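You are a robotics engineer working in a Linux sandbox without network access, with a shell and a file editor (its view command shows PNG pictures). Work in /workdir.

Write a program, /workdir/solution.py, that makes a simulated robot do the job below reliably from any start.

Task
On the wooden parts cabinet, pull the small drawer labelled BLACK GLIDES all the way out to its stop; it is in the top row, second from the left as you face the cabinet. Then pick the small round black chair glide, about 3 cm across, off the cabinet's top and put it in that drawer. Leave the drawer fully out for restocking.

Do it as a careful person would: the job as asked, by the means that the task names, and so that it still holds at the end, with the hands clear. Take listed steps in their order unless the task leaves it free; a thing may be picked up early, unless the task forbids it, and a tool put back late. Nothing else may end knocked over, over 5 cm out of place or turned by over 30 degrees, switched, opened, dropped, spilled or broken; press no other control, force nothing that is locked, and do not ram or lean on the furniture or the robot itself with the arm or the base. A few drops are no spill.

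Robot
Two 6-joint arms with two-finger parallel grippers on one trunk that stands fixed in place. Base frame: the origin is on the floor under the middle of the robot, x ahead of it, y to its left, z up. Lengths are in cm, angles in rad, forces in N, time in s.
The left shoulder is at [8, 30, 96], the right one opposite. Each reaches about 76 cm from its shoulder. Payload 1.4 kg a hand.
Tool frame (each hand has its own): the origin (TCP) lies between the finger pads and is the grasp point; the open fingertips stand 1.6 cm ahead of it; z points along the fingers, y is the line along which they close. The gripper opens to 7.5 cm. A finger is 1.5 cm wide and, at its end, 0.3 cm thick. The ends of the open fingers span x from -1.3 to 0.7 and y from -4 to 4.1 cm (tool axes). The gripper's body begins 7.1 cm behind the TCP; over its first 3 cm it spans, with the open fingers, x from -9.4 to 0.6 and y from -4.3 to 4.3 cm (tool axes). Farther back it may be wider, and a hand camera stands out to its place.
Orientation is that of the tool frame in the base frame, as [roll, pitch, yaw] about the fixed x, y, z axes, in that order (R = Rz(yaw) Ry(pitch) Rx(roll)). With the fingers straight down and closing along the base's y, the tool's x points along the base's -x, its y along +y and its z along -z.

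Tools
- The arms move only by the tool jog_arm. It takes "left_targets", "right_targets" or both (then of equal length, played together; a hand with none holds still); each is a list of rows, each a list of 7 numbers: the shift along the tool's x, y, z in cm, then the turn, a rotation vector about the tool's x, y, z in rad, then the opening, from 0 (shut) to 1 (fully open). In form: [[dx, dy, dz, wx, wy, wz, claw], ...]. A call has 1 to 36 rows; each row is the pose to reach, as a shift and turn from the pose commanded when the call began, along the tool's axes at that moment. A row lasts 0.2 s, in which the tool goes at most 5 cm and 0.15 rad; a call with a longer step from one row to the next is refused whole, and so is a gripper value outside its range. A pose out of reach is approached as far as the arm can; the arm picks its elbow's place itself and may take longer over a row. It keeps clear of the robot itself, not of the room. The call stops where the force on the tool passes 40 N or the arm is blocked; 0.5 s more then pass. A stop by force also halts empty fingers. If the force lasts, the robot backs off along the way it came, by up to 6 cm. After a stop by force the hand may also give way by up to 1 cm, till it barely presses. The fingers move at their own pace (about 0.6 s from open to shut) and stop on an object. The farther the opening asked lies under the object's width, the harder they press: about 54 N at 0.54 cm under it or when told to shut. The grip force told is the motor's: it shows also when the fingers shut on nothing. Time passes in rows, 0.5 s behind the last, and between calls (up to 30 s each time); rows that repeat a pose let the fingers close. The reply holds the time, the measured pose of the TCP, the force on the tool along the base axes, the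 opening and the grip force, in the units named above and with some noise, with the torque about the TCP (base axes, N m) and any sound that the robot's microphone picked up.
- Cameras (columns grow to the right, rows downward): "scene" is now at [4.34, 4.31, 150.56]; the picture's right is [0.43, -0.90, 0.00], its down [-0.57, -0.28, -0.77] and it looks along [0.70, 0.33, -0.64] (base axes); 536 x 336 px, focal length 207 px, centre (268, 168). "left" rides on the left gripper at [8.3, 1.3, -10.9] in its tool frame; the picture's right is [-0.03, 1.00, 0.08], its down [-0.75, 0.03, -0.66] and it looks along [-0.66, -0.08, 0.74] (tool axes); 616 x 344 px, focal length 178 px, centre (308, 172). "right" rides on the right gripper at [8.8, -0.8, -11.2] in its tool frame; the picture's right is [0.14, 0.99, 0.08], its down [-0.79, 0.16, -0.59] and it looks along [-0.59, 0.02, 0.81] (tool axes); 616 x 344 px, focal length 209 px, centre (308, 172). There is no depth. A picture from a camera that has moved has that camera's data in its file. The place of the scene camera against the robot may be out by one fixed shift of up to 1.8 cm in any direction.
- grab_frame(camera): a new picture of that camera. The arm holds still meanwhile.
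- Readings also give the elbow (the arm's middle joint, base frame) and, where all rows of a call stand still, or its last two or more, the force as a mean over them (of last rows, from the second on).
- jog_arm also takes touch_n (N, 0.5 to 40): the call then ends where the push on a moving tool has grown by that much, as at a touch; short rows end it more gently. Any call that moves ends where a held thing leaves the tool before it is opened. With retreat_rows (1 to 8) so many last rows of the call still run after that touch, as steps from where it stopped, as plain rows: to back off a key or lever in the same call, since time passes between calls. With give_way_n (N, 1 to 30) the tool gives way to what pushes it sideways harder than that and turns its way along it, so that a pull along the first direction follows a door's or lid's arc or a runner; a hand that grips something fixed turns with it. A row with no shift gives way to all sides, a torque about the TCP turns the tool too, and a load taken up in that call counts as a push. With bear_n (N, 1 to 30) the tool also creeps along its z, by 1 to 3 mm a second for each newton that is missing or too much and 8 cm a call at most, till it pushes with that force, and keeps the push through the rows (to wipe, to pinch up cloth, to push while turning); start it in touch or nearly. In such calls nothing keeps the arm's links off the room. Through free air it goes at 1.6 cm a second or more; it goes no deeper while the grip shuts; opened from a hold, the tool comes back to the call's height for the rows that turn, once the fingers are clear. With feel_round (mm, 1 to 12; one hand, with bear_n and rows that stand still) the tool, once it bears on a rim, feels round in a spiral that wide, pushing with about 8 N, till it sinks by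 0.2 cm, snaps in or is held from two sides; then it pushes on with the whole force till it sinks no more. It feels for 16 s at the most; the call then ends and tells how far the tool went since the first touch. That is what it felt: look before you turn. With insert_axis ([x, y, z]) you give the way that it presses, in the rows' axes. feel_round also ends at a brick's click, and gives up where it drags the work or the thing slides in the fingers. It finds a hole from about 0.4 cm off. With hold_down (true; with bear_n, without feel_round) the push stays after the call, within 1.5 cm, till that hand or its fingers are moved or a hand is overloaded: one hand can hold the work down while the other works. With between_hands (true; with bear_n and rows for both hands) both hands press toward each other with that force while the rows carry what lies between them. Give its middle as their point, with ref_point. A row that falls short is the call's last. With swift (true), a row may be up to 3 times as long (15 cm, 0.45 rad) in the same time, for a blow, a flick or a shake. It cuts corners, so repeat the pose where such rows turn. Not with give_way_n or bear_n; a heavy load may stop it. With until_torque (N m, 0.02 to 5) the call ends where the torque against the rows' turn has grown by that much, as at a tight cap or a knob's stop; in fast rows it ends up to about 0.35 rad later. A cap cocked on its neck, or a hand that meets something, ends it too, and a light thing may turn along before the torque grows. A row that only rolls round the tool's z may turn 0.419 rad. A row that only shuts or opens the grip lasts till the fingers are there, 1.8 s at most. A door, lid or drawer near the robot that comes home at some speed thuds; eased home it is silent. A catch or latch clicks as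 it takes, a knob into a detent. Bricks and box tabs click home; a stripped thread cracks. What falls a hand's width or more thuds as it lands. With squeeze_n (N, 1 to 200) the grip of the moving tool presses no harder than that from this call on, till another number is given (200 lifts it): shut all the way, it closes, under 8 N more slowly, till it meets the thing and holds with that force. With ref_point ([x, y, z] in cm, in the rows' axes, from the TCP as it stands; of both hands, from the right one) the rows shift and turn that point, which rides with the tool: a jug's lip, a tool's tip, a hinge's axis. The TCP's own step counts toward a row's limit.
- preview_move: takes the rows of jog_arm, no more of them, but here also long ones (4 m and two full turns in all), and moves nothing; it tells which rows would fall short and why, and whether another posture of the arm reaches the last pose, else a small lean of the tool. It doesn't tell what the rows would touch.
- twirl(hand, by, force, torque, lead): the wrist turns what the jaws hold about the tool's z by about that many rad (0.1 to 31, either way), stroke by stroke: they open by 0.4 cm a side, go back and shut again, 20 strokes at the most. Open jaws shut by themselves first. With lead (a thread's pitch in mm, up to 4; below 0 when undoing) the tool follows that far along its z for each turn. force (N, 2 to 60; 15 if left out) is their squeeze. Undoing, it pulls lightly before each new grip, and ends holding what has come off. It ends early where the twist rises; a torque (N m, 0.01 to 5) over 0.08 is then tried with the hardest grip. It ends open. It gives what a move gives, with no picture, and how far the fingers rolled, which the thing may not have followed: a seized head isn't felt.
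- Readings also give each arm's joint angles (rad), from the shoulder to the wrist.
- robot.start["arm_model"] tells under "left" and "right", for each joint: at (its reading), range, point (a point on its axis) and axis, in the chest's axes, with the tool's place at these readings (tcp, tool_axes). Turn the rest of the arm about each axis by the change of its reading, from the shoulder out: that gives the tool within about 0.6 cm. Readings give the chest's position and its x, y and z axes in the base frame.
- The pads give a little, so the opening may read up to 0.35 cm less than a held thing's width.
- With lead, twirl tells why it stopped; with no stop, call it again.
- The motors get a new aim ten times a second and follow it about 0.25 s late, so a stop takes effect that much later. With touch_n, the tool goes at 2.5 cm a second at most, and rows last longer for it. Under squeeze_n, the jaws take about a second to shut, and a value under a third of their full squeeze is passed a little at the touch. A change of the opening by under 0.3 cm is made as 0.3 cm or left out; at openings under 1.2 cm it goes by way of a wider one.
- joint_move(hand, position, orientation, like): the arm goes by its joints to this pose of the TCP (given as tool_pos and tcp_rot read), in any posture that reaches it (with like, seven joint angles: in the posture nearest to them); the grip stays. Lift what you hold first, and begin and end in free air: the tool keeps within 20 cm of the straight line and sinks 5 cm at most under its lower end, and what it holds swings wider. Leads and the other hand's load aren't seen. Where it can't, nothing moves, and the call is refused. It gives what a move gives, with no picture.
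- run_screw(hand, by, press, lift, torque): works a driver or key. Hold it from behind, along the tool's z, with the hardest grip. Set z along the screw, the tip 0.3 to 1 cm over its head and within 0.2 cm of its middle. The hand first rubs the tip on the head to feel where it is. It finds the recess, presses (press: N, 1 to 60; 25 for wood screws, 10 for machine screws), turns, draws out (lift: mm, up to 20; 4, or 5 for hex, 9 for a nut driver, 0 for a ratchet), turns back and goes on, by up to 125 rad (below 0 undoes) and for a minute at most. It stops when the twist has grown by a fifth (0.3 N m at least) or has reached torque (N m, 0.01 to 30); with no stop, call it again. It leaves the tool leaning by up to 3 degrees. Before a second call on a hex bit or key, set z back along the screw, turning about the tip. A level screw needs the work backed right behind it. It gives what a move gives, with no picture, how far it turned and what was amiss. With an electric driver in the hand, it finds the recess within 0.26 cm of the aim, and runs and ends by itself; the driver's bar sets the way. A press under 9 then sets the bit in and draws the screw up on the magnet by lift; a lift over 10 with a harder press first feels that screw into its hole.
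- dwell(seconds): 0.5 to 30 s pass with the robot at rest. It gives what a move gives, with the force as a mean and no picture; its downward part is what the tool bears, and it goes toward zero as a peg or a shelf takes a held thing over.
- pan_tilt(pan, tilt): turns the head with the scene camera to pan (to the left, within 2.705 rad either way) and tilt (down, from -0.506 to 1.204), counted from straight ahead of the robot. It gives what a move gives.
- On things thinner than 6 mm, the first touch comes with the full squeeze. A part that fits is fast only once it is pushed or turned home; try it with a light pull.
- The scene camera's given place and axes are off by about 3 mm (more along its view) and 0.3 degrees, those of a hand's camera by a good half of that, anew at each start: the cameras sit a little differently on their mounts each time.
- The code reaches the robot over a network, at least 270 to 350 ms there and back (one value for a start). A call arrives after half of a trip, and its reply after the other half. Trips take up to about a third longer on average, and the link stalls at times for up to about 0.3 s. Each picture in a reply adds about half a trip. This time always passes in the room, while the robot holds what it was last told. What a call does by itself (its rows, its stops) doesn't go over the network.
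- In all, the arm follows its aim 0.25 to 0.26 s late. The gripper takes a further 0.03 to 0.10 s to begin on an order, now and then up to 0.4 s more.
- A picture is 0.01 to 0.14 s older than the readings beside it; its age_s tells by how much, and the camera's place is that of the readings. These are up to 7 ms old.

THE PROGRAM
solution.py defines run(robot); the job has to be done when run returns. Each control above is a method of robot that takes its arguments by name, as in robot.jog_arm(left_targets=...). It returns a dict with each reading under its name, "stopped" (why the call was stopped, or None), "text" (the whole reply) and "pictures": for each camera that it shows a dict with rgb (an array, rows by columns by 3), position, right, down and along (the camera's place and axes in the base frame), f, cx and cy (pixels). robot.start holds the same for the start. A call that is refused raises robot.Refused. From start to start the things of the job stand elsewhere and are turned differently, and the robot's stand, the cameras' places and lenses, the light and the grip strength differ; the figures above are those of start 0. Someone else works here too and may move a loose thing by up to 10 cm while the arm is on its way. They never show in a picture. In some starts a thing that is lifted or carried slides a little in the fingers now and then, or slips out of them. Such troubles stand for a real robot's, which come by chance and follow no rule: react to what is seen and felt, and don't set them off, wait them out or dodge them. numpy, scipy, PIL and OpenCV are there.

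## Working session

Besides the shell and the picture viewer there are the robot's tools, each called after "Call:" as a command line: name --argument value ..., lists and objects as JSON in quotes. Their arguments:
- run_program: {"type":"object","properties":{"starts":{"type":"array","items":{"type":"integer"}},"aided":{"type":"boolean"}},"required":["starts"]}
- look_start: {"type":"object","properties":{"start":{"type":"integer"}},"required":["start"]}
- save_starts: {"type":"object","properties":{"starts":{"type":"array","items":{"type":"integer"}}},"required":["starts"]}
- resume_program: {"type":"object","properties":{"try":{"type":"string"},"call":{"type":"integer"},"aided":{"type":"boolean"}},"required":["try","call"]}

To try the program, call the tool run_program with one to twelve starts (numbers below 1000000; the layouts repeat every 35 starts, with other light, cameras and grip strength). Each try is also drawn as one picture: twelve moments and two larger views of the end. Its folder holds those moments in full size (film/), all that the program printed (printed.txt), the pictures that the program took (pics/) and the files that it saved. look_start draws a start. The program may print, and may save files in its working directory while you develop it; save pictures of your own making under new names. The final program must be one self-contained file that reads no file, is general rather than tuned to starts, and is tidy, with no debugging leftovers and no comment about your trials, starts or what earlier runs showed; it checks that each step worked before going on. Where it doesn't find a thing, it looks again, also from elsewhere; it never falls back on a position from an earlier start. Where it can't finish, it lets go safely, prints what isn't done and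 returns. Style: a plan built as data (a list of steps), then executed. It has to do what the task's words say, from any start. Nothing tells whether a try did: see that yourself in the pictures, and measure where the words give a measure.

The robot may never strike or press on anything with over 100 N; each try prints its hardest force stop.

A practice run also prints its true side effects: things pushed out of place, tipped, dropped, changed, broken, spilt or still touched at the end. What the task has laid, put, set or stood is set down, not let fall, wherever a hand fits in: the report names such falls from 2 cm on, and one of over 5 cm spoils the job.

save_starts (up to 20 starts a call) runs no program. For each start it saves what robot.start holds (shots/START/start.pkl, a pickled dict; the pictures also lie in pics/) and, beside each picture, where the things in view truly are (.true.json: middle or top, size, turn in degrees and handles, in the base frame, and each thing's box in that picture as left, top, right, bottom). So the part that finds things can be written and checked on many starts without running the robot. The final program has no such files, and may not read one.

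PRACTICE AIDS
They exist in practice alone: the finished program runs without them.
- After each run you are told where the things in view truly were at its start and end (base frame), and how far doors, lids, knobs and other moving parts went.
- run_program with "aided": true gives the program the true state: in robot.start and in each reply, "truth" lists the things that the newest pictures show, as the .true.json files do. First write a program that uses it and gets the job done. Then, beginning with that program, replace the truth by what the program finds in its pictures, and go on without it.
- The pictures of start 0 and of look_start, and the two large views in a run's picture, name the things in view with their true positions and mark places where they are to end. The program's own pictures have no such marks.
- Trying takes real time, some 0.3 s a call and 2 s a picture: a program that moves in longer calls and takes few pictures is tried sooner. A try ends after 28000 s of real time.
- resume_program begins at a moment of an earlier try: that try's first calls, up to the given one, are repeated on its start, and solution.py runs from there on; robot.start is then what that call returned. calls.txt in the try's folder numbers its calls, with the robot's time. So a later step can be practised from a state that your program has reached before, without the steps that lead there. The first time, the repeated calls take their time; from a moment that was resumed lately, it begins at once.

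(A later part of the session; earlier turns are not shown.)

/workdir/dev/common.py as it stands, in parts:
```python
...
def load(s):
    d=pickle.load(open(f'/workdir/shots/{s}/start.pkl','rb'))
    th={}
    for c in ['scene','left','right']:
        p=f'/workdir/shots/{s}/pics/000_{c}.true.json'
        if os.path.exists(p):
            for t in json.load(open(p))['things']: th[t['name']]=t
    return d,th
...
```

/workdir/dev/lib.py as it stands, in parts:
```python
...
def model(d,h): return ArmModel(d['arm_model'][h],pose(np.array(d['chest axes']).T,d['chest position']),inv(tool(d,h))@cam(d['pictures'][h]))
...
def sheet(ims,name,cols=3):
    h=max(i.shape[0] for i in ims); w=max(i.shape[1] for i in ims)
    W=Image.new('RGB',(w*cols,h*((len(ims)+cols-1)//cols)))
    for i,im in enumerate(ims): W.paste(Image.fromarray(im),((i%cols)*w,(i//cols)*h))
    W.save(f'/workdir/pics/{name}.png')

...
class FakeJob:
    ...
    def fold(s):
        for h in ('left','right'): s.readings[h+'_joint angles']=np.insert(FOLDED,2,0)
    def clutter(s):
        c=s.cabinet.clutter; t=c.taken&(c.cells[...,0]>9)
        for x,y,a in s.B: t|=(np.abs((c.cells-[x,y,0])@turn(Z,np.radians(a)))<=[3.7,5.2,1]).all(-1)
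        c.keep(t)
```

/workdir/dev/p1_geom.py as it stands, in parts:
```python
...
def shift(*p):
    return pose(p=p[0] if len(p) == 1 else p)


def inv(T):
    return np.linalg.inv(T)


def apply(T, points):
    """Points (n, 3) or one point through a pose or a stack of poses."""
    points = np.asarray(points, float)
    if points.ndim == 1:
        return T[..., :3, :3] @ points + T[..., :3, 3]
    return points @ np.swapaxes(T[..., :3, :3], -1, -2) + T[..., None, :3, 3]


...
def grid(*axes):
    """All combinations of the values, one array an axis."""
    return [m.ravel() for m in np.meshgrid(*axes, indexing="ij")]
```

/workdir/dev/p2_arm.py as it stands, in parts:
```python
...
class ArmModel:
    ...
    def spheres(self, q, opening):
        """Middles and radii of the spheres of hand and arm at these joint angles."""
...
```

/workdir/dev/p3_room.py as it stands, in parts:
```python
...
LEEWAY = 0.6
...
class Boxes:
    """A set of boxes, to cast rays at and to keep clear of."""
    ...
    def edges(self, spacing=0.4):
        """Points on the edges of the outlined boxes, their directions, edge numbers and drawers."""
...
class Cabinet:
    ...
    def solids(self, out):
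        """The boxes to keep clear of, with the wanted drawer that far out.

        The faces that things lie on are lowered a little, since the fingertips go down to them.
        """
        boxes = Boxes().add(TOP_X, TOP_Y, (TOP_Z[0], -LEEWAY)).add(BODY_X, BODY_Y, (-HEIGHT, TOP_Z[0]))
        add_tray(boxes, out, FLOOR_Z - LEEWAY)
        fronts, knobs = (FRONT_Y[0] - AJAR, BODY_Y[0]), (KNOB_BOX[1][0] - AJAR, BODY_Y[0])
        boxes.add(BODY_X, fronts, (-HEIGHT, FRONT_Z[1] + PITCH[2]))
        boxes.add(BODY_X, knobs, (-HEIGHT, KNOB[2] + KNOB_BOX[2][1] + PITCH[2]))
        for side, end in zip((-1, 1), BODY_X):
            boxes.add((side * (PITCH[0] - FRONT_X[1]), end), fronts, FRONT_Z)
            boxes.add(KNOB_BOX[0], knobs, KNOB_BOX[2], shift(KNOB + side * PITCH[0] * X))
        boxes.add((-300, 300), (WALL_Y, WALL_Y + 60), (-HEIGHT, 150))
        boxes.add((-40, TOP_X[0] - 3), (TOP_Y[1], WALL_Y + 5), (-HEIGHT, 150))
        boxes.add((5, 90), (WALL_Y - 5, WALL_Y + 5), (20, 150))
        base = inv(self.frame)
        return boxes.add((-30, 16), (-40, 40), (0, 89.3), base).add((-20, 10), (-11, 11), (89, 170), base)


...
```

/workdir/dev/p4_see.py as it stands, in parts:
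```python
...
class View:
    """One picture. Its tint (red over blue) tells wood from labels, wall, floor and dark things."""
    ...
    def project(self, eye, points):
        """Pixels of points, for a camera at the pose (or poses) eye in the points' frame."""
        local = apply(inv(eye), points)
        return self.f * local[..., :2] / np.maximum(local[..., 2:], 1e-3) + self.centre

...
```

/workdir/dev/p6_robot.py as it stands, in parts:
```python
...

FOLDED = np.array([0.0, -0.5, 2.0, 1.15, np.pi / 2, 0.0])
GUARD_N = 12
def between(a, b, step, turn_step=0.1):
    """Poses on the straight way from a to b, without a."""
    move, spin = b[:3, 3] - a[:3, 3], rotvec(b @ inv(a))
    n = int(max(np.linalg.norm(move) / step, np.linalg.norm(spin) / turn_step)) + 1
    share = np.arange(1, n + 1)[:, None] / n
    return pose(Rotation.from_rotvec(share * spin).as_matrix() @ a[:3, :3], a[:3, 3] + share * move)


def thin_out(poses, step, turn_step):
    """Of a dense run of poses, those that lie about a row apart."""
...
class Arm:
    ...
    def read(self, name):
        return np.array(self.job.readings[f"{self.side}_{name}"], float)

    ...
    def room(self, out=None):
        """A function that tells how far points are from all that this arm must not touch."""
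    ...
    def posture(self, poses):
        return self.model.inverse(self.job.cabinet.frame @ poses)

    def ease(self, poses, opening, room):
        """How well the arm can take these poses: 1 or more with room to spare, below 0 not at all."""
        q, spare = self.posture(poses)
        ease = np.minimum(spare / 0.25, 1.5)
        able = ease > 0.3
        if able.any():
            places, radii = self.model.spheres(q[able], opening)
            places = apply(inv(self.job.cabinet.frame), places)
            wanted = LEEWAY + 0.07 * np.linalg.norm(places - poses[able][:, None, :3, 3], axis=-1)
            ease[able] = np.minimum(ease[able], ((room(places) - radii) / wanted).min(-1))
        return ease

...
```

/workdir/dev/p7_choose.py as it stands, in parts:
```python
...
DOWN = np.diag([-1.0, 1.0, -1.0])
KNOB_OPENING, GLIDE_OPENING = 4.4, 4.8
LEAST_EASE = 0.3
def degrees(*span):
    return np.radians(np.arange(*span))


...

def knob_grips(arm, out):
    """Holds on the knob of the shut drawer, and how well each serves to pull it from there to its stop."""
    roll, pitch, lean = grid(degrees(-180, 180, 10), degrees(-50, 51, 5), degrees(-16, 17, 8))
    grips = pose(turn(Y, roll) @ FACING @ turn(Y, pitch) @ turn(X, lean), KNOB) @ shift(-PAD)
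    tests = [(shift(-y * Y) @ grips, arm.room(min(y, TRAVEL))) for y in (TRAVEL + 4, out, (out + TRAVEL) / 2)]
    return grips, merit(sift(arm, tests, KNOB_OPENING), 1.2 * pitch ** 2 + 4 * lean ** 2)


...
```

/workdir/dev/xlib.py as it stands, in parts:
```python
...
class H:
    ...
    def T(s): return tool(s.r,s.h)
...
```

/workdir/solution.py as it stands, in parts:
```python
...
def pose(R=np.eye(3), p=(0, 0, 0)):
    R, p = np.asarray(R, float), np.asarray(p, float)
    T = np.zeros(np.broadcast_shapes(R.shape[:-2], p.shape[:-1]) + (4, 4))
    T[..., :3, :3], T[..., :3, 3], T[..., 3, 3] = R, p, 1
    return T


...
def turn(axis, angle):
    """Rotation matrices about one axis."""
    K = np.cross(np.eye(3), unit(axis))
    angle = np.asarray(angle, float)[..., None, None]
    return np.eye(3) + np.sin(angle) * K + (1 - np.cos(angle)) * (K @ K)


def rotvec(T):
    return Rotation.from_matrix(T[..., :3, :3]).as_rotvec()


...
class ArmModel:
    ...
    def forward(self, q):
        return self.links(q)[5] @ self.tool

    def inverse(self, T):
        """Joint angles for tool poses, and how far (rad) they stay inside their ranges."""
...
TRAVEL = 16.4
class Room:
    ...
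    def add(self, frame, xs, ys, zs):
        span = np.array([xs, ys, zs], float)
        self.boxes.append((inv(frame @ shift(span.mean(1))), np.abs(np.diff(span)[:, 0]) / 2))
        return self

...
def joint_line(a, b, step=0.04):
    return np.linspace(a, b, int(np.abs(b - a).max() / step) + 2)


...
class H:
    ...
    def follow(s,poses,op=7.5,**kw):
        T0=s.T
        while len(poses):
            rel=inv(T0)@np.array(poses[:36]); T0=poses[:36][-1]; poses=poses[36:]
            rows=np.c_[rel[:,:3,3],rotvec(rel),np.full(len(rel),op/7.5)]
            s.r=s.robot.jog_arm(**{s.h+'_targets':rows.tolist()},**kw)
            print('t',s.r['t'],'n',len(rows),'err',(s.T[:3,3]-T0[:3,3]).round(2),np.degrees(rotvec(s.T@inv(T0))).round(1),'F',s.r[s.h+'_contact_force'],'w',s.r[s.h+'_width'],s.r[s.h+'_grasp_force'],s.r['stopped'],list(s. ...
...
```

View /workdir/pics/a.png

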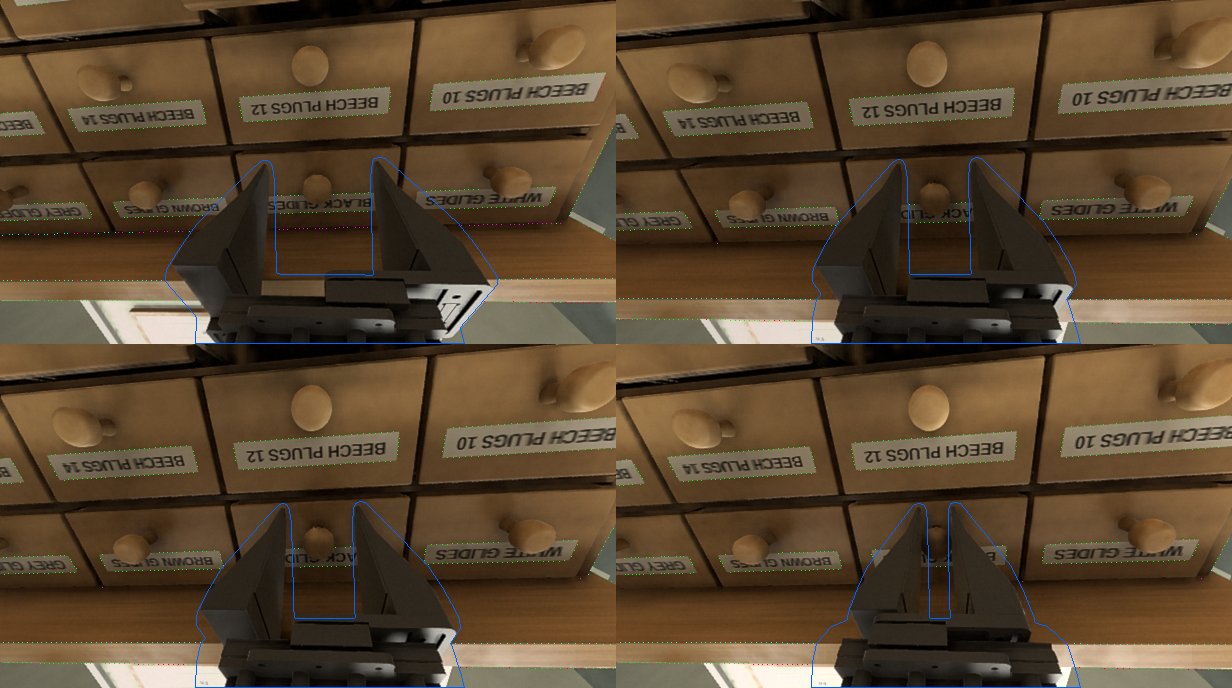

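```bash
cd /workdir/dev && sed -i 's/^PAD = .*/PAD = np.array([-0.4, 0.0, 0.6])/' p2_arm.py && sed -i 's/KNOB) @ shift(-PAD)/KNOB) @ shift(0.8, 0, -0.7)/; s/KNOB_OPENING, GLIDE_OPENING = 4.4, 4.8/KNOB_OPENING, GLIDE_OPENING = 4.0, 4.8/' p7_choose.py && cat >> lib.py <<'E'
def why(a,T,op,room):
    q,sp=a.posture(T); P,r=a.model.spheres(q,op); P=apply(inv(a.job.cabinet.frame),P); w=LEEWAY+.07*np.linalg.norm(P-T[:3,3],axis=1); e=(room(P)-r)/w; k=e.argmin()
    return f'j{np.minimum(q-a.model.low,a.model.high-q).argmin()} {sp:.2f} s{k} {e[k]:.2f} {P[k].round().astype(int)}'
E
cat > t13.py <<'E'
from lib import *
for s in range(35):
    j=FakeJob(s); o=f'{s}'; j.fold(); j.clutter()
    G=np.degrees(grid(degrees(-180, 180, 10), degrees(-50, 51, 5), degrees(-16, 17, 8))).T.round().astype(int)
    for a in j.arms:
        g,m=knob_grips(a,0); T=g[m.argmax()]
        if m.max()>-9: o+=f' | {a.side[0]} {np.exp(m.max()):.2f} {G[m.argmax()]} {why(a,T,4,a.room(0))} ; {why(a,shift(-20.4*Y)@T,4,a.room(16.4))}'
    print(o)
E
python3 t13.py
```

```text
0 | l 0.48 [ 90 -10   8] j4 0.53 s70 0.54 [  1  -1 -11] ; j4 0.17 s124 1.03 [-32 -37  10] | r 0.50 [90  0  8] j5 0.50 s70 0.54 [  2  -1 -11] ; j3 0.22 s124 1.94 [  1 -60  13]
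1 | l 0.50 [90 -5  8] j4 0.58 s70 0.54 [  1  -1 -11] ; j4 0.15 s122 1.21 [-18 -38  20] | r 0.60 [0 0 0] j2 0.17 s126 0.60 [  8 -66   0] ; j3 0.20 s123 0.74 [  6 -59  15]
2 | r 0.50 [90  0  8] j5 0.55 s70 0.54 [  2  -1 -11] ; j3 0.19 s126 2.61 [-12 -58   6]
3
4 | l 0.48 [ 90 -10   8] j4 0.54 s70 0.54 [  1  -1 -11] ; j4 0.16 s124 1.67 [-30 -37  12]
5 | r 0.51 [-10   0   8] j3 0.50 s36 0.55 [-6 -4 -3] ; j4 0.20 s126 1.84 [-39 -41   6]
6
7 | r 0.34 [90  0 16] j5 0.32 s37 0.46 [ 7 -4 -3] ; j5 0.12 s122 0.51 [ 15 -45  24]
8
9 | r 0.43 [-90   5  -8] j2 0.28 s31 0.47 [ -2  -2 -11] ; j5 0.18 s126 1.65 [-43 -50   4]
10 | r 0.36 [100   0  16] j5 0.42 s22 0.49 [ 0 -4 -3] ; j3 0.17 s112 2.28 [  0 -43  -2]
11 | r 0.39 [90 -5 16] j5 0.57 s7 0.54 [-1  1 -6] ; j3 0.27 s112 2.77 [ -2 -43  -1]
12 | l 0.39 [-90  -5 -16] j5 0.52 s47 0.54 [ 1  1 -6] ; j3 0.27 s126 1.39 [  5 -59   8] | r 0.20 [-170  -40    0] j5 0.19 s61 0.55 [-3 -4 -3] ; j3 0.19 s124 0.36 [ 34 -30   6]
13 | r 0.42 [90  5  8] j3 0.52 s71 0.46 [  2  -2 -11] ; j3 0.21 s114 2.62 [  6 -36  -1]
14 | r 0.39 [90 -5 16] j3 0.55 s7 0.53 [-1  1 -6] ; j2 0.17 s112 1.56 [ -3 -42  -1]
15
16
17
18 | r 0.39 [90 -5 16] j5 0.56 s7 0.53 [-1  1 -6] ; j3 0.17 s112 2.16 [ -2 -43  -1]
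19
20 | l 0.39 [90 -5 16] j3 0.58 s7 0.54 [-1  1 -6] ; j4 0.25 s111 0.75 [-10 -32  -5]
21 | l 0.46 [140 -20   8] j5 0.37 s7 0.57 [ 1  1 -6] ; j4 0.33 s124 1.04 [-28 -32   9] | r 0.50 [90  0  8] j5 0.51 s70 0.54 [  2  -1 -11] ; j3 0.18 s126 2.21 [ -3 -65   7]
22
23
24
25 | r 0.39 [90 -5 16] j5 0.52 s7 0.54 [-1  1 -6] ; j3 0.20 s112 2.37 [  0 -44  -1]
26 | l 0.39 [-90  -5 -16] j5 0.49 s47 0.54 [ 1  1 -6] ; j3 0.22 s112 1.93 [ -1 -44  -1] | r 0.15 [-180  -45    0] j5 0.20 s47 0.57 [-2  1 -8] ; j3 0.17 s124 0.31 [ 30 -29   9]
27
28 | l 0.48 [ 90 -10   8] j4 0.48 s70 0.54 [  1  -1 -11] ; j4 0.14 s124 1.84 [-32 -36  10]
29 | r 0.39 [90 -5 16] j3 0.53 s7 0.54 [-1  1 -6] ; j2 0.19 s112 1.54 [ -3 -41   0]
30
31 | l 0.29 [-90  15  -8] j5 0.44 s32 0.34 [ -4  -2 -11] ; j3 0.27 s123 0.39 [-23 -48  16] | r 0.39 [-90  -5 -16] j5 0.64 s47 0.53 [ 1  1 -6] ; j2 0.48 s122 0.99 [ 10 -45  24]
32
33
34
```

```bash
cd /workdir/dev && python3 - <<'E'
s=open('p7_choose.py').read()
s=s.replace('def knob_grips(arm, out):','def knob_grips(arm, out, goal):').replace("for y in (TRAVEL + 4, out, (out + TRAVEL) / 2)","for y in (out, goal, goal + 3)")
s=s.replace("degrees(-50, 51, 5), degrees(-16, 17, 8)","degrees(-60, 61, 5), degrees(-16, 17, 8)")
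open('p7_choose.py','w').write(s)
E
cat > t13.py <<'E'
from lib import *
for s in range(35):
    j=FakeJob(s); o=f'{s}'; j.fold(); j.clutter()
    G=np.degrees(grid(degrees(-180, 180, 10), degrees(-60, 61, 5), degrees(-16, 17, 8))).T.round().astype(int)
    for y0,y1 in ((0,6.5),(6,16.4)):
        a,g,m=max([(a,*knob_grips(a,y0,y1)) for a in j.arms],key=lambda e:e[2].max()); T=g[m.argmax()]
        o+=f' | {a.side[0]} {np.exp(m.max()):.2f} {G[m.argmax()]} {why(a,shift(-y0*Y)@T,4,a.room(y0))} ; {why(a,shift(-(y1+3)*Y)@T,4,a.room(y1))}' if m.max()>-9 else ' | none'
    print(o)
E
python3 t13.py | tr -s ' '
```

```text
0 | r 0.87 [ 0 -5 0] j2 0.62 s126 0.87 [ -1 -64 2] ; j3 0.27 s126 1.51 [ -1 -65 5] | r 1.36 [-30 10 0] j3 0.79 s8 1.41 [-2 -5 -9] ; j3 0.38 s123 1.64 [ -2 -58 17]
1 | r 0.60 [0 0 0] j2 0.17 s126 0.60 [ 8 -66 0] ; j3 0.54 s123 0.89 [ 6 -56 10] | l 1.25 [-50 20 0] j3 0.50 s8 1.45 [ -1 -5 -10] ; j4 0.44 s122 1.70 [-24 -37 24]
2 | r 0.63 [0 0 0] j3 0.52 s35 0.63 [-4 -4 -3] ; j3 0.23 s126 2.03 [-14 -57 6] | r 1.35 [ 0 10 0] j3 0.66 s8 1.40 [-2 -5 -8] ; j3 0.37 s126 2.74 [-14 -59 7]
3 | r 0.50 [90 -5 8] j3 0.33 s70 0.55 [ 1 -1 -11] ; j3 0.17 s112 0.70 [ 7 -32 -4] | r 0.48 [60 15 16] j2 0.71 s8 0.71 [-1 -5 -7] ; j2 0.36 s111 0.73 [ -7 -34 -9]
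4 | l 0.51 [-10 0 8] j3 0.31 s36 0.55 [-6 -4 -3] ; j3 0.18 s126 1.99 [-36 -34 6] | l 1.24 [-70 20 0] j3 0.36 s8 1.44 [ -1 -5 -10] ; j4 0.36 s123 1.86 [-29 -35 17]
5 | r 0.81 [10 -5 0] j4 0.45 s34 0.95 [-3 -4 -3] ; j3 0.20 s126 1.33 [-39 -39 4] | r 1.31 [-70 15 0] j3 0.48 s8 1.42 [ -1 -5 -10] ; j4 0.38 s126 2.06 [-40 -41 7]
6 | l 0.34 [-90 0 -16] j5 0.28 s77 0.46 [-7 -4 -3] ; j5 0.18 s122 0.91 [-15 -36 23] | none
7 | l 0.60 [0 0 0] j3 0.33 s75 0.63 [ 4 -4 -3] ; j3 0.15 s123 0.86 [-18 -38 15] | r 0.83 [40 20 0] j3 0.57 s125 0.96 [ 21 -45 11] ; j3 0.37 s115 1.13 [ 13 -41 26]
8 | l 0.50 [90 0 8] j3 0.58 s70 0.54 [ 2 -1 -11] ; j4 0.47 s123 0.66 [-16 -37 16] | r 0.79 [40 25 0] j3 0.67 s125 0.99 [ 22 -45 12] ; j2 0.42 s115 0.99 [ 14 -41 27]
9 | r 0.43 [-90 5 -8] j2 0.28 s31 0.47 [ -2 -2 -11] ; j5 0.29 s126 1.27 [-44 -48 3] | r 1.14 [-50 15 0] j2 0.74 s126 1.24 [-44 -47 3] ; j4 0.56 s126 1.75 [-44 -50 5]
10 | r 0.45 [90 0 8] j3 0.39 s70 0.54 [ 2 -1 -11] ; j3 0.12 s124 2.39 [ -5 -44 14] | r 1.25 [10 20 0] j3 0.76 s8 1.44 [-2 -5 -8] ; j2 0.37 s125 3.00 [ -8 -53 14]
11 | l 0.52 [150 -30 0] j4 0.48 s47 0.75 [-2 1 -9] ; j2 0.20 s124 0.72 [-37 -19 4] | r 1.31 [40 15 0] j3 0.60 s48 1.42 [ 2 -5 -10] ; j3 0.39 s114 2.54 [ 6 -34 3]
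12 | r 0.61 [-150 -25 0] j5 0.19 s47 0.84 [-2 1 -6] ; j4 0.40 s123 0.93 [ 31 -26 12] | l 1.09 [-60 20 0] j3 0.67 s126 1.26 [ 4 -57 6] ; j3 0.34 s126 1.57 [ 4 -59 8]
13 | r 0.49 [90 0 8] j3 0.47 s70 0.53 [ 2 -1 -11] ; j3 0.25 s126 2.32 [-16 -48 7] | r 1.31 [50 15 0] j3 0.59 s48 1.43 [ 1 -5 -10] ; j4 0.39 s114 2.36 [ 8 -34 1]
14 | r 0.42 [90 5 8] j3 0.35 s71 0.46 [ 2 -2 -11] ; j3 0.14 s114 2.69 [ 6 -26 -1] | r 1.24 [30 20 0] j3 0.74 s8 1.44 [-2 -5 -7] ; j2 0.36 s114 2.47 [ 7 -33 4]
15 | l 0.50 [90 -5 8] j3 0.41 s70 0.54 [ 1 -1 -11] ; j3 0.24 s122 0.59 [-10 -36 20] | l 0.48 [-10 15 16] j3 0.38 s8 0.71 [-2 -5 -9] ; j3 0.20 s115 0.75 [-12 -39 25]
16 | l 0.34 [-90 0 -16] j5 0.27 s77 0.46 [-7 -4 -3] ; j5 0.18 s122 0.66 [-16 -36 23] | none
17 | none | none
18 | r 0.50 [90 0 8] j3 0.42 s70 0.54 [ 2 -1 -11] ; j3 0.15 s126 2.40 [ -9 -50 7] | r 1.31 [20 15 0] j3 0.59 s8 1.42 [-2 -5 -8] ; j3 0.37 s114 3.09 [ 4 -34 4]
19 | none | r 0.58 [-70 25 0] j2 0.29 s126 0.72 [-47 -52 1] ; j5 0.70 s126 1.42 [-47 -54 4]
20 | l 0.50 [90 0 8] j3 0.29 s70 0.54 [ 2 -1 -11] ; j4 0.31 s122 2.65 [ -9 -31 22] | l 1.17 [10 25 0] j4 0.58 s8 1.47 [-2 -5 -8] ; j4 0.39 s116 1.89 [-10 -35 26]
21 | r 0.86 [10 -5 0] j3 0.59 s126 0.93 [ -4 -62 3] ; j3 0.22 s126 1.53 [ -4 -63 6] | r 1.36 [20 10 0] j3 0.76 s48 1.41 [ 2 -5 -9] ; j3 0.37 s123 1.97 [ -2 -57 18]
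22 | l 0.37 [-90 -5 -16] j5 0.23 s47 0.54 [ 1 1 -6] ; j5 0.13 s122 0.59 [-15 -37 23] | none
23 | l 0.35 [100 -25 8] j4 0.35 s7 0.48 [ 0 1 -6] ; j4 0.23 s126 1.25 [-48 -15 2] | l 0.55 [-60 35 8] j4 0.47 s8 1.23 [ -1 -5 -10] ; j4 0.23 s126 1.84 [-49 -16 5]
24 | l 0.45 [140 -15 8] j5 0.21 s70 0.53 [ -1 -1 -11] ; j4 0.26 s122 1.13 [-11 -27 24] | l 0.13 [-160 -60 0] j5 0.16 s47 0.49 [-2 -5 -7] ; j3 0.38 s115 0.62 [ -9 -29 29]
25 | l 0.74 [160 -20 0] j5 0.22 s71 0.92 [ -2 -2 -11] ; j4 0.30 s124 1.03 [-34 -25 7] | r 1.31 [20 15 0] j3 0.67 s48 1.42 [ 2 -5 -9] ; j3 0.37 s122 2.82 [ -3 -51 25]
26 | r 0.65 [-150 -25 0] j5 0.21 s7 0.84 [ 2 1 -9] ; j4 0.38 s124 1.03 [ 32 -25 12] | l 1.31 [-20 15 0] j3 0.69 s8 1.42 [-2 -5 -9] ; j3 0.37 s126 2.00 [ 1 -59 8]
27 | l 0.50 [90 0 8] j3 0.50 s70 0.54 [ 2 -1 -11] ; j3 0.39 s122 0.57 [-11 -36 19] | l 0.48 [-80 15 -16] j5 0.51 s48 0.71 [ 1 -5 -6] ; j2 0.28 s115 0.82 [-14 -39 25]
28 | l 0.62 [-20 0 8] j3 0.33 s74 0.67 [ 1 -4 -3] ; j3 0.17 s126 1.70 [-40 -33 5] | l 1.17 [-70 25 0] j3 0.48 s8 1.47 [ 0 -5 -10] ; j4 0.42 s123 2.02 [-32 -34 17]
29 | r 0.42 [90 5 8] j3 0.34 s71 0.46 [ 2 -2 -11] ; j3 0.14 s114 2.68 [ 6 -26 -1] | r 1.31 [50 15 0] j3 0.43 s48 1.43 [ 1 -5 -10] ; j2 0.37 s114 2.35 [ 8 -34 1]
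30 | none | r 0.86 [-60 20 0] j2 0.59 s126 0.99 [-46 -48 4] ; j4 0.69 s126 1.53 [-46 -51 6]
31 | l 0.71 [-10 -5 8] j3 0.47 s7 0.89 [ -2 1 -10] ; j3 0.19 s124 0.83 [-24 -47 9] | r 0.95 [-30 10 0] j3 0.50 s125 0.99 [ 16 -45 10] ; j3 0.40 s122 1.01 [ 10 -45 23]
32 | r 0.49 [-90 0 -8] j3 0.40 s30 0.53 [ -2 -1 -11] ; j3 0.26 s123 0.88 [ 11 -37 17] | r 0.73 [50 20 8] j3 0.56 s126 1.08 [ 21 -42 9] ; j2 0.25 s111 0.91 [ -5 -34 -10]
33 | r 0.36 [90 -5 16] j3 0.40 s7 0.53 [-1 1 -6] ; j3 0.12 s112 1.57 [ 0 -33 -1] | r 0.95 [50 35 0] j4 0.71 s8 1.54 [-2 -5 -7] ; j2 0.37 s111 1.49 [ -1 -36 -9]
34 | r 0.42 [-90 5 -8] j3 0.39 s31 0.46 [ -2 -2 -11] ; j3 0.31 s112 0.45 [ 1 -30 -4] | none
```

```bash
cd /workdir/dev && cat > x3.py <<'E'
import pickle
class J:
    def __init__(s,robot):
        s.robot=robot; s.readings=dict(robot.start); s.arms=[Arm(s,h) for h in ('left','right')]
    def call(s,name,**kw):
        r=getattr(s.robot,name)(**kw); s.readings.update(r); return r
def run(robot):
    j=J(robot); L,R=j.arms; pics=[]
    def go(a,q):
        P=a.model.forward(joint_line(a.joints,np.array(q),.005)); a.follow(thin_out(P@inv(P[0])@a.rest,3.2,.11)); print((a.joints-q).round(2),j.readings['stopped'])
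    def snap(c): j.call('grab_frame',camera=c); pics.append(j.readings['pictures'][c])
    go(L,FOLDED); go(R,FOLDED)
    for p,yaw,t in (((30,-10,95),150,0),((32,-8,72),160,0.0),((28,-20,110),125,.6)):
        q,m=R.model.inverse(pose(turn(Z,np.radians(yaw))@DOWN@turn(Y,-t),p)); print(q.round(2),m)
        go(R,np.clip(q,R.model.low+.05,R.model.high-.05)); snap('right')
    go(R,FOLDED)
    j.call('pan_tilt',pan=2.0,tilt=1.2); snap('scene')
    j.call('pan_tilt',pan=0,tilt=1.2); snap('scene')
    def prev(p,t,yaw):
        T=pose(turn(Z,yaw)@DOWN@turn(Y,-t),p[0]); W=np.concatenate([[T],between(T,pose(T[:3,:3],p[1]),1.)]); ch=inv(R.rest)@W
        r=robot.preview_move(right_targets=np.c_[ch[:,:3,3],rotvec(ch),np.ones(len(ch))].tolist()); print(p,len(W),list(r),r['text'][:500])
    prev(((25,0,100),(-5,0,100)),.3,1.57)
    prev(((10,0,104),(10,0,85)),0,1.57)
    prev(((35,0,80),(15,0,80)),0,1.57)
    T=R.reading; R.follow(between(T,shift(0,0,25)@T,2.)); print(j.readings['text']); T=R.reading
    R.follow(between(T,shift(0,0,-2)@T,2.)); print((R.reading-T).round(2),j.readings['stopped'])
    pickle.dump(pics,open('log.pkl','wb'))
E
cat p[1-7]_*.py x3.py > ../solution.py
```

```text
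(no output)
```

Call:
run_program --starts '[23]' --aided true

```text
start 23: the program ran to its end; ended at 33 s after 18 calls; force stops 0; side effects: cab a d1 was not taken as far as it goes; picture: runs/008_start23/film.png
truly, at the start (base frame, cm): black glides drawer middle [62.1, 56.1, 88.1], slid to 2.78 (shut 0.0, open 16.4); felt glide middle [42.8, 57.2, 97.1], turned 155.0 degrees; white glides drawer middle [48.2, 54.6, 88.1], slid to 3.27 (shut 0.0, open 16.4); beech plugs ten drawer middle [48.0, 57.9, 79.6], slid to 0.0 (shut 0.0, open 16.4); beech keys sixty drawer middle [48.0, 57.9, 71.1], slid to 0.0 (shut 0.0, open 16.4); speaker battery middle [51.1, 55.9, 101.3], turned -1.0 degrees; beech shims six drawer middle [48.0, 57.9, 62.6], slid to 0.0 (shut 0.0, open 16.4)
truly, at the end (base frame, cm): black glides drawer middle [62.1, 56.1, 88.1], slid to 2.78 (shut 0.0, open 16.4); speaker battery middle [51.1, 55.9, 101.3], turned -1.0 degrees; white glides drawer middle [48.2, 54.6, 88.1], slid to 3.27 (shut 0.0, open 16.4); beech plugs ten drawer middle [48.0, 57.9, 79.6], slid to 0.0 (shut 0.0, open 16.4)
truly, parts that move: black glides drawer slides from 0 (shut) to 164 (open) mm: 27.8 at the start, 27.8 to 27.8 on the way, 27.8 at the end; white glides drawer slides from 0 (shut) to 164 (open) mm: 32.7 at the start, 32.7 to 32.7 on the way, 32.7 at the end; beech plugs ten drawer slides from 0 (shut) to 164 (open) mm: 0 at the start, 0 to 0 on the way, 0 at the end; beech keys sixty drawer slides from 0 (shut) to 164 (open) mm: 0 at the start, 0 to 0 on the way, 0 at the end; beech shims six drawer slides from 0 (shut) to 164 (open) mm: 0 at the start, 0 to 0 on the way, 0 at the end
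[-0.01  0.01  0.   -0.   -0.   -0.01] None
[ 0.01  0.01 -0.01 -0.    0.01  0.  ] None
[ 0.83  0.11  1.82  1.2   1.57 -1.79] 0.27416002127647565
[-0.   -0.02  0.02 -0.01 -0.01  0.01] None
[ 0.82  0.65  2.14  0.35  1.57 -1.97] 0.08834661652313769
[ 0.01 -0.01 -0.01  0.02  0.    0.  ] None
[ 0.21  0.12  1.23  2.05  1.03 -2.05] -0.5150608460181696
[ 0.01  0.01  0.03 -0.02  0.02  0.01] None
[-0.    0.   -0.02  0.01 -0.01 -0.01] None
((25, 0, 100), (-5, 0, 100)) 32 ['stopped', 'text', 'right hand would fall short', 'truth', 'pictures'] right hand would fall short: row 23, 24, 25, 26, 27, 28, 29, 30, 31, 32 (row 23: the arm would meet the robot's body; short by 0.7 cm and 0.0 rad; no clear posture reaches the last pose from here)
((10, 0, 104), (10, 0, 85)) 21 ['stopped', 'text', 'right hand would fall short', 'truth', 'pictures'] right hand would fall short: row 1, 2, 19, 20, 21 (row 1: joint 4 at its end (1 is at the shoulder); short by 2.6 cm and 0.122 rad; no clear posture reaches the last pose from here)
((35, 0, 80), (15, 0, 80)) 22 ['stopped', 'text', 'right hand would fall short', 'truth', 'pictures'] right hand would fall short: row 15, 16, 17, 18, 19, 20, 21, 22 (row 15: the arm would meet the robot's body; short by 0.6 cm and 0.0 rad; no clear posture reaches the last pose from here)
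t: 31.4
left_tool_pos: [26.88, 30.16, 103.41]
left_tcp_rot: [3.141, 0.485, 3.138]
left_contact_force: [-0.2, 0.9, -3.2]
left_wrist_torque: [0.03, -0.06, -0.03]
left_width: 7.49
left_grasp_force: 0.1
left_joint angles: [-0.01, -0.494, 0.0, 2.004, 1.147, 1.564, -0.012]
left_elbow: [-4.49, 29.9, 119.2]
right_tool_pos: [26.98, -30.07, 114.32]
right_tcp_rot: [3.133, 0.506, 3.14]
right_contact_force: [-0.1, 0.6, -0.4]
right_wrist_torque: [-0.04, -0.09, -0.02]
right_width: 7.49
right_grasp_force: 0.0
right_joint angles: [-0.014, -0.309, 0.0, 1.417, 1.529, 1.557, -0.01]
right_elbow: [-0.02, -29.89, 121.1]
right hand out of reach, approached as far as the arm can: row 6 (row 6: joint 4 at its end (1 is at the shoulder); short by 1.1 cm and 0.0 rad)
right joints allow a turn about the tool's z of: [2.269, -2.269]
chest position: [-0.01, -0.01, 96.01]
chest axes: [[1.0, 0.0, 0.0], [0.0, 1.0, 0.0], [0.0, 0.0, 1.0]]
head pan, tilt: [0.0, 1.201]
[[-0.    0.   -0.01 -0.06]
 [ 0.   -0.    0.    0.01]
 [ 0.01  0.   -0.   -1.97]
 [ 0.    0.    0.    0.  ]] None
```

```bash
cd /workdir/dev && python3 - <<'E'
from lib import *
P=pickle.load(open('../runs/008_start23/log.pkl','rb')); ims=[]
B=Boxes().add((-12,16),(-40,40),(87.3,89.3),outlined=True).add((-3,3),(-3,3),(89,145),outlined=True).add((-8,8),(-8,8),(0,87),outlined=True)
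for p in P:
    v=View(p,[]); im=(255*(v.rgb/255)**.6).astype(np.uint8); E=B.edges(1.5)[0]; E=E[apply(inv(v.pose),E)[:,2]>1]
    for u in v.project(v.pose,E): cv2.circle(im,(int(u[0]),int(u[1])),1,(255,0,0),-1)
    ims.append(im)
sheet(ims,'a',2)
E
```

```text
(no output)
```

View /workdir/pics/a.png

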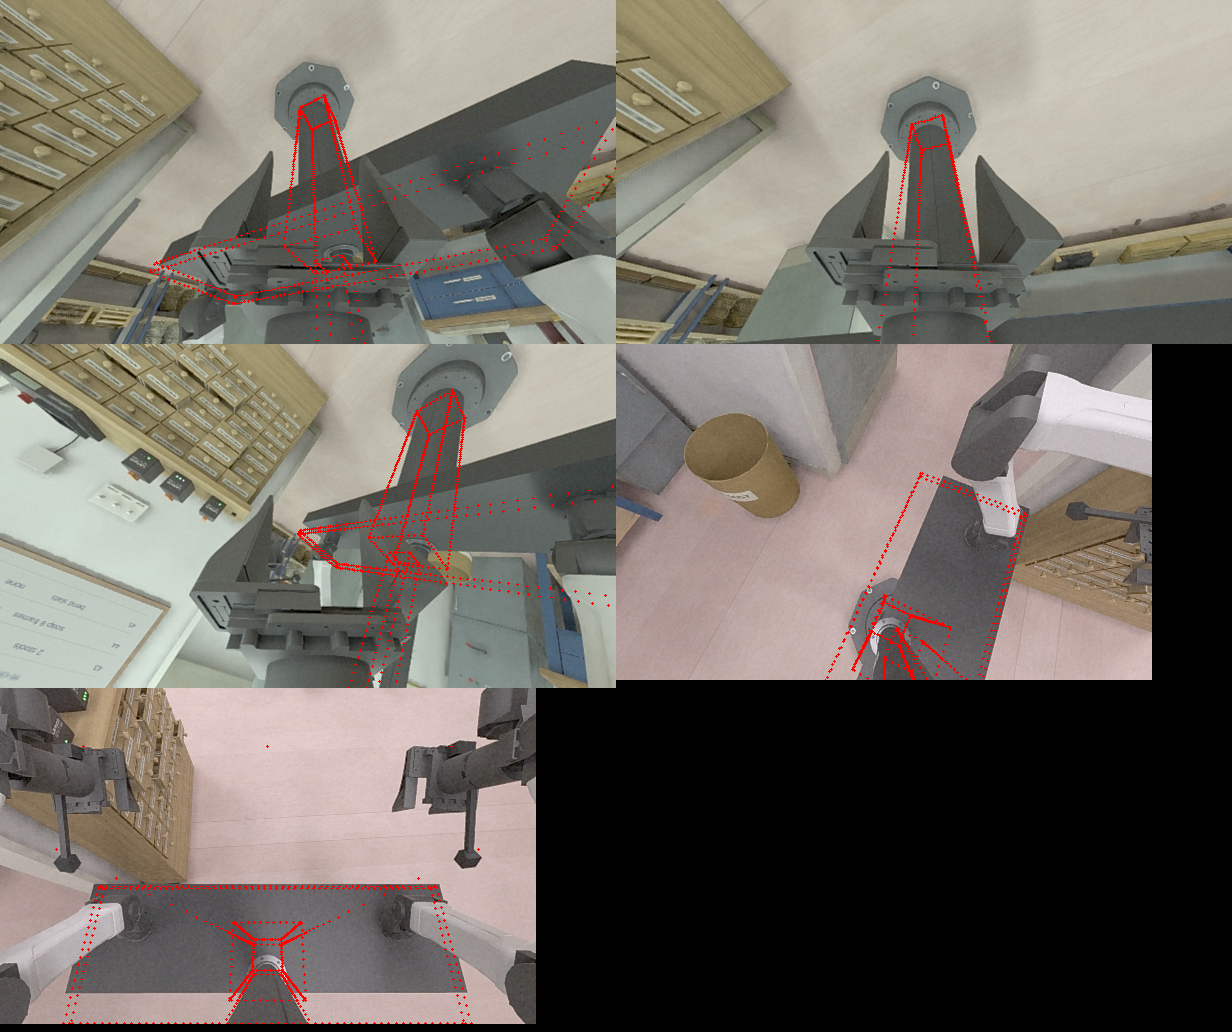

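```bash
cd /workdir/dev && python3 - <<'E'
s=open('p3_room.py').read()
s=s.replace("""        base = inv(self.frame)
        return boxes.add((-30, 16), (-40, 40), (0, 89.3), base).add((-20, 10), (-11, 11), (89, 170), base)
""","""        for part in TRUNK:
            boxes.add(*part, inv(self.frame))
        return boxes
""")
open('p3_room.py','w').write(s)
s=open('p2_arm.py').read()
s=s.replace("PAD = np.array([-0.4, 0.0, 0.6])\n","""PAD = np.array([-0.4, 0.0, 0.6])
TRUNK = [((-7, 16.8), (-42.5, 42.5), (79, 87)), ((-8, 8), (-8, 8), (0, 79)),
         ((-3.5, 3.5), (-3.5, 3.5), (87, 138)), ((-12, 12), (-12, 12), (138, 170))]
""")
open('p2_arm.py','w').write(s)
s=open('p6_robot.py').read()
s=s.replace("FOLDED = np.array([0.0, -0.5, 2.0, 1.15, np.pi / 2, 0.0])","FOLDED = np.array([0.0, -0.9, 2.3, 1.3, np.pi / 2, 0.0])")
s=s.replace("""            wanted = LEEWAY + 0.07 * np.linalg.norm(places - poses[able][:, None, :3, 3], axis=-1)
""","""            wanted = LEEWAY + 0.07 * np.minimum(np.linalg.norm(places - poses[able][:, None, :3, 3], axis=-1), 25)
""")
open('p6_robot.py','w').write(s)
E
sed -i 's/w=LEEWAY+.07\*np.linalg.norm(P-T\[:3,3\],axis=1)/w=LEEWAY+.07*np.minimum(np.linalg.norm(P-T[:3,3],axis=1),25)/' lib.py
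python3 t13.py | tr -s ' '
```

```text
0 | r 1.06 [ 0 -5 0] j2 0.62 s35 1.14 [-4 -5 -3] ; j3 0.27 s122 3.25 [ -1 -49 14] | r 1.36 [-30 10 0] j3 0.79 s8 1.41 [-2 -5 -9] ; j3 0.38 s125 3.90 [ -2 -64 11]
1 | r 0.74 [10 -5 -8] j2 0.20 s47 0.89 [ 2 1 -10] ; j3 0.36 s122 1.39 [ 6 -51 11] | r 1.38 [20 5 0] j3 0.80 s8 1.40 [-2 -5 -8] ; j3 0.37 s125 1.69 [ 8 -66 9]
2 | r 0.63 [0 0 0] j3 0.52 s35 0.63 [-4 -4 -3] ; j3 0.23 s114 4.32 [ 0 -27 0] | r 1.35 [ 0 10 0] j3 0.66 s8 1.40 [-2 -5 -8] ; j3 0.37 s114 4.11 [ 1 -35 3]
3 | l 0.59 [0 0 0] j3 0.32 s35 0.63 [-4 -4 -3] ; j3 0.15 s112 1.13 [ -6 -30 -5] | l 1.03 [0 5 0] j3 0.44 s8 1.39 [-2 -5 -8] ; j4 0.26 s103 1.05 [ 0 -37 -3]
4 | l 0.51 [-10 0 8] j3 0.31 s36 0.55 [-6 -4 -3] ; j3 0.18 s114 2.46 [ -3 -27 0] | r 1.36 [-50 10 0] j2 0.61 s48 1.41 [ 2 -5 -7] ; j3 0.43 s124 1.81 [ -4 -64 12]
5 | r 0.81 [10 -5 0] j4 0.45 s34 0.95 [-3 -4 -3] ; j3 0.20 s126 3.31 [-39 -39 4] | r 1.31 [-70 15 0] j3 0.48 s8 1.42 [ -1 -5 -10] ; j4 0.38 s126 4.44 [-40 -41 7]
6 | r 0.50 [90 0 8] j5 0.32 s70 0.54 [ 2 -1 -11] ; j5 0.21 s112 0.79 [ 10 -30 -4] | r 0.49 [-90 0 -16] j4 0.50 s48 0.66 [ 0 -5 -6] ; j4 0.28 s101 0.83 [ -4 -32 -5]
7 | l 0.60 [0 0 0] j3 0.33 s75 0.63 [ 4 -4 -3] ; j3 0.15 s112 2.26 [ -6 -31 -5] | l 1.36 [-30 10 0] j3 0.47 s8 1.41 [-2 -5 -9] ; j4 0.44 s112 1.75 [-10 -38 0]
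8 | l 0.50 [90 0 8] j3 0.58 s70 0.54 [ 2 -1 -11] ; j4 0.47 s112 2.33 [ -3 -30 -4] | r 1.36 [-20 10 0] j3 0.58 s48 1.41 [ 2 -5 -8] ; j4 0.45 s103 1.45 [ -2 -36 -2]
9 | r 0.43 [-90 5 -8] j2 0.28 s31 0.47 [ -2 -2 -11] ; j5 0.29 s126 3.54 [-44 -48 3] | r 1.39 [-40 5 0] j2 0.58 s48 1.40 [ 2 -5 -7] ; j4 0.36 s126 3.92 [-43 -50 4]
10 | l 0.54 [150 -30 0] j5 0.45 s47 0.74 [-2 1 -9] ; j2 0.35 s126 3.13 [-46 -20 4] | r 1.25 [10 20 0] j3 0.76 s8 1.44 [-2 -5 -8] ; j2 0.37 s112 3.39 [ -2 -40 4]
11 | l 0.54 [150 -30 0] j4 0.48 s47 0.75 [-2 1 -9] ; j2 0.20 s126 2.97 [-45 -18 2] | r 1.31 [40 15 0] j3 0.60 s48 1.42 [ 2 -5 -10] ; j3 0.39 s114 2.54 [ 6 -34 3]
12 | r 0.61 [-150 -25 0] j5 0.19 s47 0.84 [-2 1 -6] ; j4 0.40 s123 1.34 [ 31 -26 12] | l 1.31 [20 15 0] j3 0.69 s48 1.42 [ 2 -5 -9] ; j3 0.37 s126 1.97 [ 6 -60 9]
13 | r 0.49 [90 0 8] j3 0.47 s70 0.53 [ 2 -1 -11] ; j3 0.25 s114 3.04 [ 4 -26 -1] | r 1.31 [50 15 0] j3 0.59 s48 1.43 [ 1 -5 -10] ; j4 0.39 s114 2.36 [ 8 -34 1]
14 | r 0.42 [90 5 8] j3 0.35 s71 0.46 [ 2 -2 -11] ; j3 0.14 s114 2.69 [ 6 -26 -1] | r 1.24 [30 20 0] j3 0.74 s8 1.44 [-2 -5 -7] ; j2 0.36 s114 2.47 [ 7 -33 4]
15 | r 0.60 [0 0 0] j3 0.30 s75 0.63 [ 4 -4 -3] ; j3 0.15 s112 1.18 [ 7 -30 -5] | r 0.93 [60 5 8] j3 0.53 s8 1.02 [-1 -5 -7] ; j4 0.26 s103 1.14 [ 3 -37 -4]
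16 | r 0.50 [-90 0 -8] j3 0.52 s30 0.54 [ -2 -1 -11] ; j4 0.42 s112 0.89 [ 3 -30 -4] | l 0.48 [80 5 16] j4 0.64 s8 0.67 [ 0 -5 -6] ; j4 0.38 s102 0.71 [ 4 -34 -3]
17 | l 0.39 [90 -5 16] j4 0.66 s7 0.54 [-1 1 -6] ; j4 0.46 s103 0.88 [ 2 -27 -3] | r 0.21 [70 35 16] j2 0.52 s38 0.83 [ 7 -4 0] ; j2 0.18 s111 0.45 [ -2 -35 -5]
18 | r 0.50 [90 0 8] j3 0.42 s70 0.54 [ 2 -1 -11] ; j3 0.15 s114 3.12 [ 4 -26 -1] | r 1.31 [20 15 0] j3 0.59 s8 1.42 [-2 -5 -8] ; j3 0.37 s114 3.09 [ 4 -34 4]
19 | none | r 1.05 [-80 30 0] j2 0.36 s8 1.51 [ 0 -5 -10] ; j5 0.59 s126 3.76 [-47 -54 4]
20 | r 0.82 [10 -5 -8] j2 0.26 s47 0.89 [ 2 1 -10] ; j3 0.37 s122 1.14 [ 12 -50 11] | l 1.17 [10 25 0] j4 0.58 s8 1.47 [-2 -5 -8] ; j4 0.39 s111 2.00 [ -1 -35 -11]
21 | r 0.86 [10 -5 0] j3 0.59 s34 0.95 [-3 -4 -3] ; j3 0.22 s123 3.61 [ -2 -52 12] | r 1.36 [20 10 0] j3 0.76 s48 1.41 [ 2 -5 -9] ; j3 0.37 s112 3.18 [ 1 -43 -1]
22 | r 0.50 [90 -5 8] j5 0.28 s70 0.54 [ 1 -1 -11] ; j5 0.15 s112 0.79 [ 8 -30 -3] | l 0.61 [50 5 8] j3 0.47 s8 1.02 [-1 -5 -7] ; j4 0.41 s111 0.67 [ -8 -32 -13]
23 | l 0.35 [100 -25 8] j4 0.35 s7 0.48 [ 0 1 -6] ; j4 0.23 s126 3.08 [-48 -15 2] | l 0.55 [-60 35 8] j4 0.47 s8 1.23 [ -1 -5 -10] ; j4 0.23 s58 3.54 [ -8 -19 -2]
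24 | l 0.45 [140 -15 8] j5 0.21 s70 0.53 [ -1 -1 -11] ; j4 0.26 s103 1.17 [ 1 -27 -6] | r 0.67 [-30 5 -8] j3 0.63 s48 1.02 [ 2 -5 -7] ; j3 0.32 s105 0.73 [ 2 -32 -8]
25 | l 0.74 [160 -20 0] j5 0.22 s71 0.92 [ -2 -2 -11] ; j4 0.30 s126 3.43 [-42 -24 4] | r 1.31 [20 15 0] j3 0.67 s48 1.42 [ 2 -5 -9] ; j3 0.37 s114 3.23 [ 3 -34 4]
26 | r 0.65 [-150 -25 0] j5 0.21 s7 0.84 [ 2 1 -9] ; j4 0.38 s124 1.49 [ 32 -25 12] | l 1.31 [-20 15 0] j3 0.69 s8 1.42 [-2 -5 -9] ; j3 0.37 s126 3.04 [ 1 -59 8]
27 | r 0.63 [0 0 0] j3 0.34 s75 0.63 [ 4 -4 -3] ; j3 0.16 s112 1.45 [ 6 -31 -5] | r 1.18 [0 5 0] j3 0.45 s48 1.39 [ 2 -5 -8] ; j4 0.32 s111 1.19 [ 0 -33 -17]
28 | l 0.62 [-20 0 8] j3 0.33 s74 0.67 [ 1 -4 -3] ; j3 0.17 s126 3.86 [-40 -33 5] | r 1.38 [-50 5 0] j2 0.49 s8 1.40 [ -1 -5 -10] ; j3 0.37 s124 3.79 [ -9 -64 11]
29 | r 0.42 [90 5 8] j3 0.34 s71 0.46 [ 2 -2 -11] ; j3 0.14 s114 2.68 [ 6 -26 -1] | r 1.31 [50 15 0] j3 0.43 s48 1.43 [ 1 -5 -10] ; j2 0.37 s114 2.35 [ 8 -34 1]
30 | none | r 1.36 [-50 10 0] j2 0.37 s48 1.41 [ 2 -5 -7] ; j4 0.47 s126 3.68 [-45 -51 5]
31 | l 0.95 [-10 -5 0] j3 0.56 s74 0.95 [ 3 -4 -3] ; j3 0.27 s114 2.38 [ -1 -28 -1] | l 1.38 [-20 5 0] j3 0.67 s8 1.40 [-2 -5 -9] ; j3 0.45 s112 1.58 [ -8 -40 -2]
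32 | l 0.63 [0 0 0] j3 0.37 s35 0.63 [-4 -4 -3] ; j3 0.19 s112 1.19 [ -6 -31 -5] | l 0.97 [20 10 0] j4 0.53 s8 1.40 [-2 -5 -8] ; j4 0.27 s111 1.01 [ -2 -33 -15]
33 | l 0.67 [150 -25 0] j4 0.35 s47 0.84 [-2 1 -9] ; j3 0.24 s112 1.54 [ 0 -27 2] | r 0.76 [40 30 -8] j4 0.71 s48 1.17 [ 1 -5 -10] ; j2 0.29 s111 1.33 [ 0 -35 -11]
34 | l 0.50 [-90 0 -8] j5 0.33 s30 0.54 [ -2 -1 -11] ; j5 0.25 s112 0.73 [-10 -30 -4] | l 0.48 [80 0 16] j4 0.60 s8 0.66 [ 0 -5 -6] ; j4 0.36 s111 0.71 [-11 -32 -7]
```

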